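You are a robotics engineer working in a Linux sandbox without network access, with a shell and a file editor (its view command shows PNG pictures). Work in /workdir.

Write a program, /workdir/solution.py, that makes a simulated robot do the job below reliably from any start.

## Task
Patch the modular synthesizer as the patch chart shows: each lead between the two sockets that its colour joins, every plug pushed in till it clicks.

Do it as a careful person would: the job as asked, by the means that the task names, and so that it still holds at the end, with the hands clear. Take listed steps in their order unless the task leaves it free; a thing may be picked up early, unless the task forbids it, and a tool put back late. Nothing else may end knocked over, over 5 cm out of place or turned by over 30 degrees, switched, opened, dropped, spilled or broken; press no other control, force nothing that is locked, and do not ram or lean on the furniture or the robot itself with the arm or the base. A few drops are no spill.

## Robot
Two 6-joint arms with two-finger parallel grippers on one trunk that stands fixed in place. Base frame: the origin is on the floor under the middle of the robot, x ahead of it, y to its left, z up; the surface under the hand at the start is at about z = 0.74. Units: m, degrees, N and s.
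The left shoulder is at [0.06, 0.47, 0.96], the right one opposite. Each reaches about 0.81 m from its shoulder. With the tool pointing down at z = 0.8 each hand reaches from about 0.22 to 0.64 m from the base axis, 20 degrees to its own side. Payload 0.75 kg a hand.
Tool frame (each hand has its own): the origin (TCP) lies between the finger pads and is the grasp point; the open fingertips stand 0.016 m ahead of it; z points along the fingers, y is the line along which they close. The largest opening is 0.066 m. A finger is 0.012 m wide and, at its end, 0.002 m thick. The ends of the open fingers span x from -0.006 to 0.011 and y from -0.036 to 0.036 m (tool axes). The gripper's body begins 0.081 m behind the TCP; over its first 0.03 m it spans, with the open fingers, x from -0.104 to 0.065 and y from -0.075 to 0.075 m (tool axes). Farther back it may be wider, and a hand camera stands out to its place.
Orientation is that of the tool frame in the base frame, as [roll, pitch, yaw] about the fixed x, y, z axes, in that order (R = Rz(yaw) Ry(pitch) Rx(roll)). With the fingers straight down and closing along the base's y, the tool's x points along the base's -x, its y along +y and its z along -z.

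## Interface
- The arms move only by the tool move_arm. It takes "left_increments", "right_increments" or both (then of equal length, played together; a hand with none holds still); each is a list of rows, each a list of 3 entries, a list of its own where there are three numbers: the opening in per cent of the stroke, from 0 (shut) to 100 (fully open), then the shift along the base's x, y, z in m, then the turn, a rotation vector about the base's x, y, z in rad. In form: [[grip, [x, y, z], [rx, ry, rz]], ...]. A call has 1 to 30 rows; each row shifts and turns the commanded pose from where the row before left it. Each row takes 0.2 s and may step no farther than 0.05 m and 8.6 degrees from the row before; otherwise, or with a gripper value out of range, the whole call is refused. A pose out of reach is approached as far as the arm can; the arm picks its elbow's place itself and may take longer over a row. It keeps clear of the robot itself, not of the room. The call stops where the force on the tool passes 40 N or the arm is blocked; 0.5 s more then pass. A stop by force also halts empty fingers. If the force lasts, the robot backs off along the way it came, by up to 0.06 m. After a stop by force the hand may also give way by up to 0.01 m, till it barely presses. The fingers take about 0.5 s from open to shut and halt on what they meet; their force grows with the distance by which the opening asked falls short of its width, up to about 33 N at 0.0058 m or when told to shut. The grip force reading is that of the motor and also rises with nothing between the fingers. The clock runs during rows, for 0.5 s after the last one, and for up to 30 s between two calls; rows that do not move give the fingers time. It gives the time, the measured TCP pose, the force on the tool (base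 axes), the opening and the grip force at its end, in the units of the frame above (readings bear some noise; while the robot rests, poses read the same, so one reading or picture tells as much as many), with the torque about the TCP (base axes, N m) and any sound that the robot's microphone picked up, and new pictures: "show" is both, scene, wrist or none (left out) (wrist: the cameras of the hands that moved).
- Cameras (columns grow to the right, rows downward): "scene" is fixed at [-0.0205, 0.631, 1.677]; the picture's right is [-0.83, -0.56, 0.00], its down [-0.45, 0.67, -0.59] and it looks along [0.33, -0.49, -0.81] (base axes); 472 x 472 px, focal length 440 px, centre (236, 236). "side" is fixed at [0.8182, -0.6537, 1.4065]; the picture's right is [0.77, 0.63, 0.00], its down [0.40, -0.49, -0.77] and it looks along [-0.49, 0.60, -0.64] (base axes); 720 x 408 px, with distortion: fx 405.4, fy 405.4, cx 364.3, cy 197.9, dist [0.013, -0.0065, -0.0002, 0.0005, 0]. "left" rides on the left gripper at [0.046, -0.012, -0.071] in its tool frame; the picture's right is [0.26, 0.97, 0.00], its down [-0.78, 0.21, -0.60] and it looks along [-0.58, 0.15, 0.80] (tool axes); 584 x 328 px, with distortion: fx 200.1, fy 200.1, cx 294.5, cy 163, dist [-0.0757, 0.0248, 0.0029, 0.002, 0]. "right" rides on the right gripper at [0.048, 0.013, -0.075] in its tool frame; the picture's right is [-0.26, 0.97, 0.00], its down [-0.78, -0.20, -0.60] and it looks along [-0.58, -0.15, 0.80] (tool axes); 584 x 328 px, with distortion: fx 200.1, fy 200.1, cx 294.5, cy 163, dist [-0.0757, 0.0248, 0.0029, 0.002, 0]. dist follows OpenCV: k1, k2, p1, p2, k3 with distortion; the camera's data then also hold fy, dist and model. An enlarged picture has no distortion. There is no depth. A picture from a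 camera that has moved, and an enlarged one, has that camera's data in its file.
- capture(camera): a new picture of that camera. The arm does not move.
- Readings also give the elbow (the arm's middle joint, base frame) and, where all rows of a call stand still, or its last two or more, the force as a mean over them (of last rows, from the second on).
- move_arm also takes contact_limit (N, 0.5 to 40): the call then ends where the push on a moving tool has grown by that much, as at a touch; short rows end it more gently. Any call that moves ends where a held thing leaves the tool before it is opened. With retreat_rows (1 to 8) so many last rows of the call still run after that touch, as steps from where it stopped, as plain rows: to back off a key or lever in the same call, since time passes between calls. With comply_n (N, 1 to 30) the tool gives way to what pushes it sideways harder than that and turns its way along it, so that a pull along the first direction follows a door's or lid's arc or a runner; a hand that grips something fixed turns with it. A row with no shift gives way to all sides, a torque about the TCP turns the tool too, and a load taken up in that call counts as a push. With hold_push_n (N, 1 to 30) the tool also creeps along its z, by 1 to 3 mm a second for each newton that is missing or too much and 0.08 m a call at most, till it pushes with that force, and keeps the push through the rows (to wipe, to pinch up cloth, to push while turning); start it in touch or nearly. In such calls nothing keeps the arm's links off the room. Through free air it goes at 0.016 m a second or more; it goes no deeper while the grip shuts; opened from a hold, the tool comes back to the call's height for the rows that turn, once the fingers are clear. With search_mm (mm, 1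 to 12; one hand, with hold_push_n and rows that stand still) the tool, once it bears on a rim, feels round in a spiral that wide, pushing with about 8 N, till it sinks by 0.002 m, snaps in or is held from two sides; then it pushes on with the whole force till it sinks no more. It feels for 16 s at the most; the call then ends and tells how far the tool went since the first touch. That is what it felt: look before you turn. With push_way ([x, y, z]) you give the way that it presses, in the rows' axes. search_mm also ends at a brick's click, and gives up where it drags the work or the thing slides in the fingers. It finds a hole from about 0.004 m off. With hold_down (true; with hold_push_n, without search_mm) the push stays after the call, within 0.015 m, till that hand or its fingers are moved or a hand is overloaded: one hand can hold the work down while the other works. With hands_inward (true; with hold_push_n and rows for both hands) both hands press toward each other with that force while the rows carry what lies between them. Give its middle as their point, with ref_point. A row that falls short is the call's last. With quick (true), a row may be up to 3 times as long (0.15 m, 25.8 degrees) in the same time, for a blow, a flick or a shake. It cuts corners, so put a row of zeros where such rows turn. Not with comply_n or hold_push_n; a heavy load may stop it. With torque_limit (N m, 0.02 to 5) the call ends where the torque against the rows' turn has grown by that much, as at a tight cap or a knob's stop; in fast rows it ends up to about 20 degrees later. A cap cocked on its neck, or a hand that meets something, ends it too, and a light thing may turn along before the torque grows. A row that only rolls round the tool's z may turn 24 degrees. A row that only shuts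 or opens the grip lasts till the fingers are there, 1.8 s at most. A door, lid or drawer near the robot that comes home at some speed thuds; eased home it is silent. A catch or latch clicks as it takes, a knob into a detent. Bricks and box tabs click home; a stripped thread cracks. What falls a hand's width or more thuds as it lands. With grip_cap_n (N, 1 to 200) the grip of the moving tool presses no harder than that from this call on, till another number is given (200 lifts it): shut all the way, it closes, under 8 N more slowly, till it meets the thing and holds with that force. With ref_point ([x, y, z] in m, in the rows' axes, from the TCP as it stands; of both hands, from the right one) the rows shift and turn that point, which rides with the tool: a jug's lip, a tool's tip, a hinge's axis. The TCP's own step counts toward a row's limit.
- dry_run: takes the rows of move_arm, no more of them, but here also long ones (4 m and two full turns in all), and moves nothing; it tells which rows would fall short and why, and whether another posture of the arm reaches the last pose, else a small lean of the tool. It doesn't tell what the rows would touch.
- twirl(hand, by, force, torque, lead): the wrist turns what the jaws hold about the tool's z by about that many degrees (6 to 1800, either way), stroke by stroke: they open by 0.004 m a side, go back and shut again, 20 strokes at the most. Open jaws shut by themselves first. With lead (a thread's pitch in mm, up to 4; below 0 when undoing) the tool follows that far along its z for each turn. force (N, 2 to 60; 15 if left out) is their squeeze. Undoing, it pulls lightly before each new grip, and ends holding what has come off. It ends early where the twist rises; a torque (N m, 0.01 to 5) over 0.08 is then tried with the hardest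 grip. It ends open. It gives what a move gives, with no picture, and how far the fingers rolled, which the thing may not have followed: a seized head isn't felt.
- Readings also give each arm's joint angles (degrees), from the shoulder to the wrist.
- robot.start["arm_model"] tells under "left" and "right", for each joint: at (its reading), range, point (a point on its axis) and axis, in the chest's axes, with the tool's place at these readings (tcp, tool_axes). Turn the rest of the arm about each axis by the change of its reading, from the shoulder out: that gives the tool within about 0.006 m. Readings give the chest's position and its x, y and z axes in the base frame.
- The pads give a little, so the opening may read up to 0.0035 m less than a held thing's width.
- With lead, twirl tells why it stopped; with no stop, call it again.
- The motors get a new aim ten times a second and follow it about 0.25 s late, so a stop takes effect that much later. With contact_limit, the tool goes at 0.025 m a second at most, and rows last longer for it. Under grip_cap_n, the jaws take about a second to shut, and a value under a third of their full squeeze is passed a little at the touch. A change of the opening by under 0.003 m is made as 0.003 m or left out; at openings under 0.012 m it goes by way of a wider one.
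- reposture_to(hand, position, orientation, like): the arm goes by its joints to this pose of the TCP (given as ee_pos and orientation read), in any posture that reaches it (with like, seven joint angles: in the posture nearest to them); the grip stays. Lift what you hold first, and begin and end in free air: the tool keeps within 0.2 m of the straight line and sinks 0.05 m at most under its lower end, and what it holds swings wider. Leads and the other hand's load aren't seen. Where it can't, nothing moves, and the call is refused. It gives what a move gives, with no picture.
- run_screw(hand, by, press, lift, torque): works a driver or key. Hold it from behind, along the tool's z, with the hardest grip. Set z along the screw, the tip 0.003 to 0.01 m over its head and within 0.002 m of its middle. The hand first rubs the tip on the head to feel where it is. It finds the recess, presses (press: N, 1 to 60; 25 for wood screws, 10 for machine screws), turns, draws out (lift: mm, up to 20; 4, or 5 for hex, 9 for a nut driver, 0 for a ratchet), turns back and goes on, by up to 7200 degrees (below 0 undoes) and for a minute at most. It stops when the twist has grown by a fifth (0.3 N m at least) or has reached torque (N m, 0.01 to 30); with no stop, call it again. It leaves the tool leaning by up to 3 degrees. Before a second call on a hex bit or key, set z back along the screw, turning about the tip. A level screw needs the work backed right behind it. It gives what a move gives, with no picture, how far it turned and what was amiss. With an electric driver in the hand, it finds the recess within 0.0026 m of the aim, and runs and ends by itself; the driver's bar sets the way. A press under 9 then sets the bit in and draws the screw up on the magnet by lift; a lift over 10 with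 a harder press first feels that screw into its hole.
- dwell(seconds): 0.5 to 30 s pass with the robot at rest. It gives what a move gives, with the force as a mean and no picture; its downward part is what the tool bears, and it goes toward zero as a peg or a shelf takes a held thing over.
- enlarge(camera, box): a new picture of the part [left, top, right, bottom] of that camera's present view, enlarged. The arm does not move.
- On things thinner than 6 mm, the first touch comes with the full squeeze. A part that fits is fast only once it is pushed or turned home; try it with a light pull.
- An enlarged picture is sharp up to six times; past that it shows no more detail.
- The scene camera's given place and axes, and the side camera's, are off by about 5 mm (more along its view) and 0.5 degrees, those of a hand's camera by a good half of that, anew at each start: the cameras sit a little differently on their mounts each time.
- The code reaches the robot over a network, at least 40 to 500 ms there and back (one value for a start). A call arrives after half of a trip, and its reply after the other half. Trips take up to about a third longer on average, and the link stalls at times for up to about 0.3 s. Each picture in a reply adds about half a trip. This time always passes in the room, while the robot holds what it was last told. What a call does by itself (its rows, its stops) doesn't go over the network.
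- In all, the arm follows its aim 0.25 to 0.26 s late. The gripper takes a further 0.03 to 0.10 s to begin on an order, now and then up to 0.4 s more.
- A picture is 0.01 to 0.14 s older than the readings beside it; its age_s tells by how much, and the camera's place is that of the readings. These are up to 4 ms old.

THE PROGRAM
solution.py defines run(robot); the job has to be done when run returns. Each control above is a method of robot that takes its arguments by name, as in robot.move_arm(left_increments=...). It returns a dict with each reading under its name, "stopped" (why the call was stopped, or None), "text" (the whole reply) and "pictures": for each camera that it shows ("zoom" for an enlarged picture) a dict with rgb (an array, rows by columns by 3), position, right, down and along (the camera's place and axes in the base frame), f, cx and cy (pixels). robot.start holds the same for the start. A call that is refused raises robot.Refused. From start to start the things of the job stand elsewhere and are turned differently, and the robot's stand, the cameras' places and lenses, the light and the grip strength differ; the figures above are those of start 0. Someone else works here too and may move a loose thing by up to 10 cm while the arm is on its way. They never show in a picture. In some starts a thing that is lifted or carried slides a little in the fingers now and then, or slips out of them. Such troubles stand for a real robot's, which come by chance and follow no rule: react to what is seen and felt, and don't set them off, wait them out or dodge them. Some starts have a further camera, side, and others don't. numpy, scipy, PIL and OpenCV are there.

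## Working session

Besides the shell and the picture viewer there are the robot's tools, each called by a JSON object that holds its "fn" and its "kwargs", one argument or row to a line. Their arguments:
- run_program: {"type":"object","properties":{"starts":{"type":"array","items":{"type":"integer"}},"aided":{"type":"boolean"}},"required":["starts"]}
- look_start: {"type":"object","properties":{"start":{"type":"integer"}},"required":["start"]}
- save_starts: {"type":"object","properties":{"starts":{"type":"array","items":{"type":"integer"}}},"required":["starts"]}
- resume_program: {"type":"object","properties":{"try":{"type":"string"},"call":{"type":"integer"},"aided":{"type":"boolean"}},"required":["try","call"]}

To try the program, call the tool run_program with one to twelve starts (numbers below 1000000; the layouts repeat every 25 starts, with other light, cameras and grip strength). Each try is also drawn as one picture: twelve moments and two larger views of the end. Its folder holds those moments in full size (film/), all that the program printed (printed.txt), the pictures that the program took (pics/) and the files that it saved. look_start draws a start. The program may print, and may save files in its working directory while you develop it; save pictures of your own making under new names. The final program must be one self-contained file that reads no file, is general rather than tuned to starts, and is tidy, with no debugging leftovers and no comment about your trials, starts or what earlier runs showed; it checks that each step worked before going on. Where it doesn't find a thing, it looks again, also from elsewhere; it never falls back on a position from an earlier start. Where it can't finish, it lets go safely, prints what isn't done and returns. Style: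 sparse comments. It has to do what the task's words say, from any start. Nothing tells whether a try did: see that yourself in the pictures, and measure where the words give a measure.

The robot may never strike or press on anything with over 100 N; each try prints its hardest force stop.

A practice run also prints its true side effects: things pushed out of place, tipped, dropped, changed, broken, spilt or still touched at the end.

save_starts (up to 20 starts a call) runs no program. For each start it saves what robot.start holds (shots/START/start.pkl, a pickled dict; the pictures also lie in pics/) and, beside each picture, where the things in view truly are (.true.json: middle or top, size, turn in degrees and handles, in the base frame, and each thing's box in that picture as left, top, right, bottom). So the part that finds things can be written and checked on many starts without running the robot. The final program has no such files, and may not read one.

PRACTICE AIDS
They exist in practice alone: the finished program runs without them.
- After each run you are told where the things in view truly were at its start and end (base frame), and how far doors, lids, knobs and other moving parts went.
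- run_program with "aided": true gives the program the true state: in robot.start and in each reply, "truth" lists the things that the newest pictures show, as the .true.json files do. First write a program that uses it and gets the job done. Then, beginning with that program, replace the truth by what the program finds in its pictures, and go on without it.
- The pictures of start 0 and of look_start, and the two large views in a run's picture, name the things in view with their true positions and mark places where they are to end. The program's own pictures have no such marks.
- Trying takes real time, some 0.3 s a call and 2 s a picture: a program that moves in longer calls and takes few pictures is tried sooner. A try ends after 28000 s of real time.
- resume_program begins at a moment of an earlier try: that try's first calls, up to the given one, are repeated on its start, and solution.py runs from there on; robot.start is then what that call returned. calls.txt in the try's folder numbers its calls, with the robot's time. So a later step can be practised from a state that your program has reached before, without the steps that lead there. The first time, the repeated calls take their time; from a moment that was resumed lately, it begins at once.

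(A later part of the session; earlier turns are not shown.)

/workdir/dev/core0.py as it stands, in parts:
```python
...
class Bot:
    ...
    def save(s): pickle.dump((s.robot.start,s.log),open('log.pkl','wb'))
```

View /workdir/runs/040_start213/film.png

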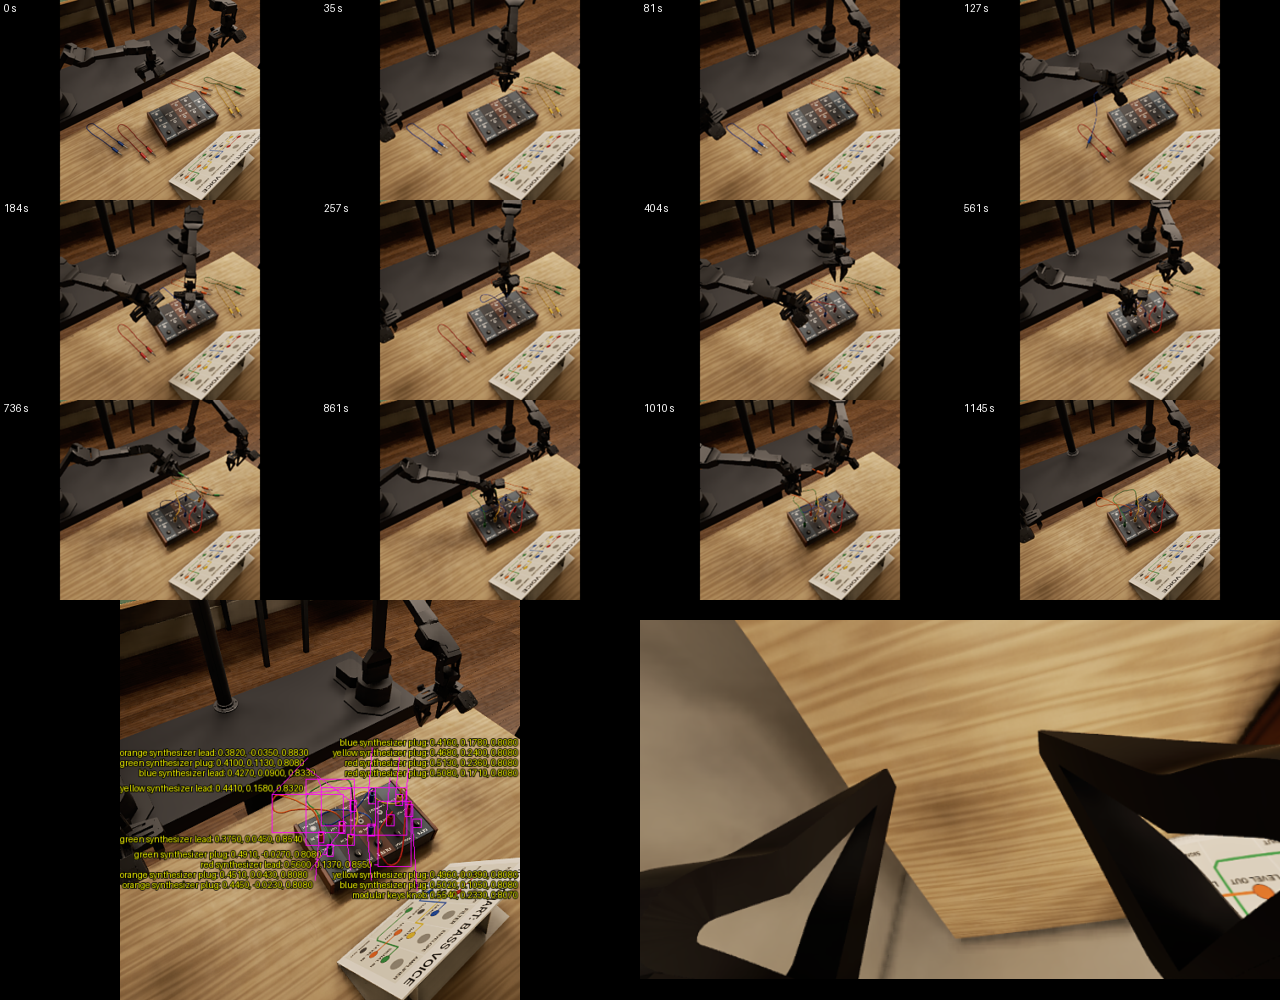

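```bash
cd /workdir; cat > dev/check040.py <<'EOF'
import numpy as np
# order: red, red, yellow, yellow, blue, blue, green, green, orange, orange; then a knob (column) or None
T = {
212: ([.523,.117,.527,.183,.516,-.015,.481,.185,.431,.122,.52,.051,.428,.056,.513,-.081,.47,-.012,.467,-.078], (0,.568,.181)),
213: ([.508,.171,.513,.236,.468,.24,.496,.039,.416,.178,.502,.105,.491,-.027,.41,.113,.451,.043,.445,-.023], (0,.554,.233)),
214: ([.444,.034,.461,-.03,.399,.022,.495,-.157,.372,-.054,.478,-.094,.389,-.117,.512,-.221,.45,-.169,.467,-.233], (4,.551,-.211)),
215: ([.458,.171,.476,.108,.511,-.019,.414,.159,.387,.083,.493,.044,.405,.02,.529,-.083,.467,-.032,.485,-.095], (0,.497,.182)),
216: ([.546,.196,.55,.13,.558,-.001,.5,.193,.458,.124,.554,.064,.563,-.067,.462,.058,.517,-.07,.512,-.005], (0,.586,.199)),
217: ([.488,.017,.473,-.047,.443,-.176,.443,.028,.458,-.111,.383,-.026,.368,-.09,.428,-.24,.398,-.165,.383,-.229], (4,.468,-.249)),
218: ([.542,.067,.557,.131,.512,.142,.512,-.062,.527,.003,.452,.088,.437,.024,.496,-.126,.452,-.115,.467,-.051], (4,.536,-.135)),
219: ([.528,.115,.51,.052,.473,-.075,.484,.128,.492,-.012,.421,.077,.455,-.139,.403,.013,.429,-.063,.411,-.126], (4,.494,-.15)),
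220: ([.523,.11,.529,.176,.512,-.021,.483,.18,.431,.118,.517,.044,.506,-.087,.426,.052,.461,-.083,.466,-.017], (0,.569,.173)),
221: ([.408,.035,.432,-.027,.479,-.15,.365,.018,.456,-.088,.346,-.06,.503,-.211,.37,-.121,.437,-.166,.46,-.228], (4,.542,-.197)),
222: ([.509,.073,.517,.138,.493,-.058,.471,.144,.501,.007,.418,.084,.409,.018,.485,-.124,.447,-.053,.439,-.118], (4,.525,-.129)),
223: ([.511,-.015,.505,.05,.524,-.147,.459,.046,.518,-.081,.42,-.024,.531,-.212,.426,-.09,.479,-.151,.485,-.217], (4,.572,-.208)),
}
P = [[(0,0),(1,0)],[(0,1),(3,0)],[(1,2),(2,0)],[(2,2),(4,0)],[(3,1),(4,1)]]
S = lambda c, r: (0.023-0.046*r, 0.132-0.066*c)
for s,(v,k) in T.items():
    p = np.array(v).reshape(5,2,2)
    p = np.array([q[np.argsort(-q[:,1])] for q in p]).reshape(-1,2)
    a = np.array([S(*x) for pair in P for x in pair] + [(0.064, 0.132-0.066*k[0])]); b = np.vstack([p, k[1:]])
    A, B = (a-a.mean(0))@[1,1j], (b-b.mean(0))@[1,1j]
    r = (B*A.conj()).sum(); r /= abs(r)
    print(s, 'yaw %.1f' % np.degrees(np.angle(r)), 'worst miss %.1f mm' % (1000*abs(B-r*A).max()))
EOF
python3 dev/check040.py; ls runs/040_start212/pics | grep png | sed -n 1,60p | tr '\n' ' '; grep -n "enlarge" runs/040_start212/calls.txt | sed -n 1,30p | cut -c1-120
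```

```text
212 yaw -3.1 worst miss 0.5 mm
213 yaw -4.9 worst miss 0.6 mm
214 yaw 14.9 worst miss 0.5 mm
215 yaw 15.6 worst miss 0.6 mm
216 yaw 3.7 worst miss 0.7 mm
217 yaw -13.1 worst miss 0.5 mm
218 yaw -13.3 worst miss 0.6 mm
219 yaw -16.0 worst miss 0.5 mm
220 yaw -4.8 worst miss 0.7 mm
221 yaw 21.1 worst miss 0.6 mm
222 yaw -7.0 worst miss 0.6 mm
223 yaw 5.7 worst miss 0.6 mm
000_left.png 000_right.png 000_scene.png 000_side.png 004_scene.png 005_left.png 006_left.png 008_left.png 009_left.png 011_left.png 012_left.png 014_left.png 015_left.png 020_right.png 021_right.png 023_right.png 024_right.png 026_right.png 027_right.png 029_right.png 030_right.png 032_right.png 035_left.png 038_right.png 041_zoom.png 047_zoom.png 051_zoom.png 055_zoom.png 058_zoom.png 066_zoom.png 067_right.png 070_zoom.png 075_zoom.png 078_zoom.png 080_left.png 082_zoom.png 086_zoom.png 088_zoom.png 104_zoom.png 107_zoom.png 114_zoom.png 117_left.png 118_zoom.png 122_zoom.png 139_right.png 142_zoom.png 147_zoom.png 151_zoom.png 154_zoom.png 156_zoom.png 163_zoom.png 164_right.png 166_zoom.png 173_zoom.png 175_zoom.png 177_left.png 178_zoom.png 182_zoom.png 184_zoom.png 199_zoom.png 28:28 92.6 s enlarge
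33:33 99.0 s enlarge
36:36 108.8 s enlarge
39:39 116.1 s enlarge
41:41 123.8 s enlarge
48:48 131.8 s enlarge
51:51 139.1 s enlarge
56:56 145.4 s enlarge
58:58 148.9 s enlarge
61:61 157.3 s enlarge
64:64 168.6 s enlarge
66:66 170.3 s enlarge
80:80 199.2 s enlarge
82:82 205.7 s enlarge
89:89 213.6 s enlarge
92:92 223.7 s enlarge
95:95 234.8 s enlarge
112:112 273.6 s enlarge
117:117 280.0 s enlarge
120:120 289.8 s enlarge
123:123 296.5 s enlarge
125:125 304.0 s enlarge
131:131 310.9 s enlarge
134:134 317.7 s enlarge
140:140 325.0 s enlarge
142:142 328.5 s enlarge
145:145 338.4 s enlarge
148:148 349.6 s enlarge
150:150 351.3 s enlarge
164:164 379.7 s enlarge
```

```bash
cd /workdir; grep -n "def read_chart" -A40 solution.py
```

```text
555:def read_chart(view, chart):
556-    """The colour of each socket that shows one clearly."""
557-    scale = view.f[0] / norm(place(chart) - place(view.pose))
558-    pixels = view.project(apply(chart, CHART_SPOTS))
559-    colours = sample(blur(view.rgb, 0.0018 * scale), pixels).reshape(-1, 5, 3)[:len(RINGS)]
560-    paper = np.median(colours[:, 1:], 1)
561-    gaps = norm((colours[:, 0] / (paper + 1))[:, None] - list(INKS.values()))
562-    names = [list(INKS)[i] for i in gaps.argmin(1)]
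563-    return {key: name for key, name, gap, white in zip(SOCKETS, names, gaps.min(1), paper.min(1))
564-            if name and gap < 0.3 and white > 80}
565-
566-
567-# ---------------------------------------------------------------- plugs
568-# A plug's pose has its origin in the middle of the barrel and z toward the tip of the pin.
569-
570-BARREL_RADIUS, BARREL_END, PIN_RADIUS, TIP, BOOT_END = 0.00725, 0.018, 0.003175, 0.048, -0.0285
571-PIN_LENGTH = TIP - BARREL_END
572-# A lead's length between its plugs, how far apart they may be held, and its thickness.
573-CORD, LEASH, CABLE_WIDTH = 0.45, 0.34, 0.0035
574-HANGING = CORD + TIP - BOOT_END
575-PLUG_BALLS = np.array([[0, 0, z, BARREL_RADIUS if z < BARREL_END else PIN_RADIUS]
576-                       for z in (-0.022, -0.011, 0, 0.011, 0.024, 0.034, 0.045)])
577-RUN_WEIGHTS = np.array([1, 1, 0.5, 0.4, 0.7, 0.7, 0.5, 0.5, 0.6])
578-WOOD = 0.42 + 0.67j
579-# Each colour's chroma, where it begins on the way there from the table's, and its least brightness.
580-COLOURS = {'red': (2.05 + 0.4j, 0.55, 35), 'orange': (1.55 + 1.4j, 0.5, 80), 'yellow': (0.55 + 1.95j, 0.45, 85),
581-           'green': (-1 + 1.1j, 0.42, 25), 'blue': (-0.75 - 0.95j, 0.68, 25)}
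582-
583-
584-def boot(plug):
585-    return place(plug) + BOOT_END * axis(plug)
586-
587-
588-def ends(plug):
589-    return apply(plug, np.outer([BOOT_END, TIP], Z))
590-
591-
592-def hidden(view, points, plug, margin=0.0012):
593-    """Which points lie behind the plug, as the camera sees them."""
594-    along = np.arange(-0.027, TIP - 0.002, 0.002)
595-    rod = apply(plug, np.outer(along, Z)) - place(view.pose)
--
1028:    def read_chart(self):
1029-        point, marks = np.array([0.76, place(self.panel)[1], self.table + 0.1]), {}
1030-        for arm, (distance, tilt, aside) in zip(3 * self.arms, CHART_VIEWS):
1031-            arm.grip = 0.012
1032-            view = self.look(arm, point + aside * Y * (self.chart is None), distance, tilt=tilt * DEG, aim=-14 * DEG)
1033-            chart = find_chart(view, self.table)
1034-            if chart is not None:
1035-                self.chart, point = chart, apply(chart, CHART_DOTS[:len(RINGS)]).mean(0)
1036-                marks.update(read_chart(view, chart))
1037-            self.park(arm)
1038-            patch = {colour: [key for key in marks if marks[key] == colour] for colour in COLOURS}
1039-            if all(len(keys) == 2 for keys in patch.values()):
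1040-                return patch
1041-            marks = {key: colour for key, colour in marks.items() if len(patch[colour]) <= 2}
1042-        raise Failed('the chart could not be read')
1043-
1044-    def calibrate(self):
1045-        for arm in self.arms:
1046-            self.park(arm)
1047-        self.glimpse()
1048-        calibration, faces = Calibration(self.arms, self.panel), []
1049-        for arm in self.arms:
1050-            for shift in ([0.45, 0.03, -0.06], [0.5, 0.1, -0.08], [0.4, -0.05, -0.04]):
1051-                tool = pose(arm.shoulder + np.multiply(shift, [1, arm.sign, 1])) @ ry(190 * DEG)
1052-                picture = self.travel(arm, arm.solve(tool), show='wrist')['pictures'][arm.side]
1053-                arm.cast = colour_cast(picture['rgb'])
1054-                edges = finger_edges(View(picture, arm.given_mount), arm.opening)
1055-                if edges and len(edges[0]) > 45:
1056-                    calibration.edges.append((arm, *edges))
1057-                    break
1058-            calibration.solve()
1059-            arm.grip, seen = 0.012, 0
1060-            for aside, distance, swing, tilt, roll in SURVEY:
1061-                point = apply(self.panel, [[-0.02, aside * arm.sign, 0]])[0]
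1062-                azimuth = np.arctan2(*(point - arm.shoulder)[1::-1]) + swing * DEG * arm.sign
1063-                try:
1064-                    view = self.look(arm, point, distance, azimuth=azimuth, tilt=tilt * DEG, roll=roll * DEG * arm.sign)
1065-                except Unreachable:
1066-                    continue
1067-                sighting = sight_panel(view, self.panel, 6 if seen > 1 else 8)
1068-                if sighting and (seen < 2 or norm(place(self.panel @ sighting[0]) - place(view.pose)) < 0.015):
```

```bash
cd /workdir; cat > dev/charts040.py <<'EOF'
import glob, sys, numpy as np
from PIL import Image, ImageDraw
tiles = []
for s in range(212, 224):
    fs = sorted(glob.glob('runs/040_start%d/pics/0[0-5]*_left.png' % s))
    fs = [f for f in fs if 25 < int(f.split('/')[-1][:3]) < 46]
    best = max(fs, key=lambda f: (np.asarray(Image.open(f).convert('RGB')).min(-1) > 150).mean())
    im = Image.open(best).convert('RGB').crop((60, 0, 524, 280))
    ImageDraw.Draw(im).text((3, 3), str(s), fill=(255, 0, 255))
    tiles.append(im)
W, H = tiles[0].size
out = Image.new('RGB', (3 * W, 4 * H))
for i, t in enumerate(tiles):
    out.paste(t, (i % 3 * W, i // 3 * H))
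out.save('view/charts040.png')
EOF
python3 dev/charts040.py
```

```text
(no output)
```

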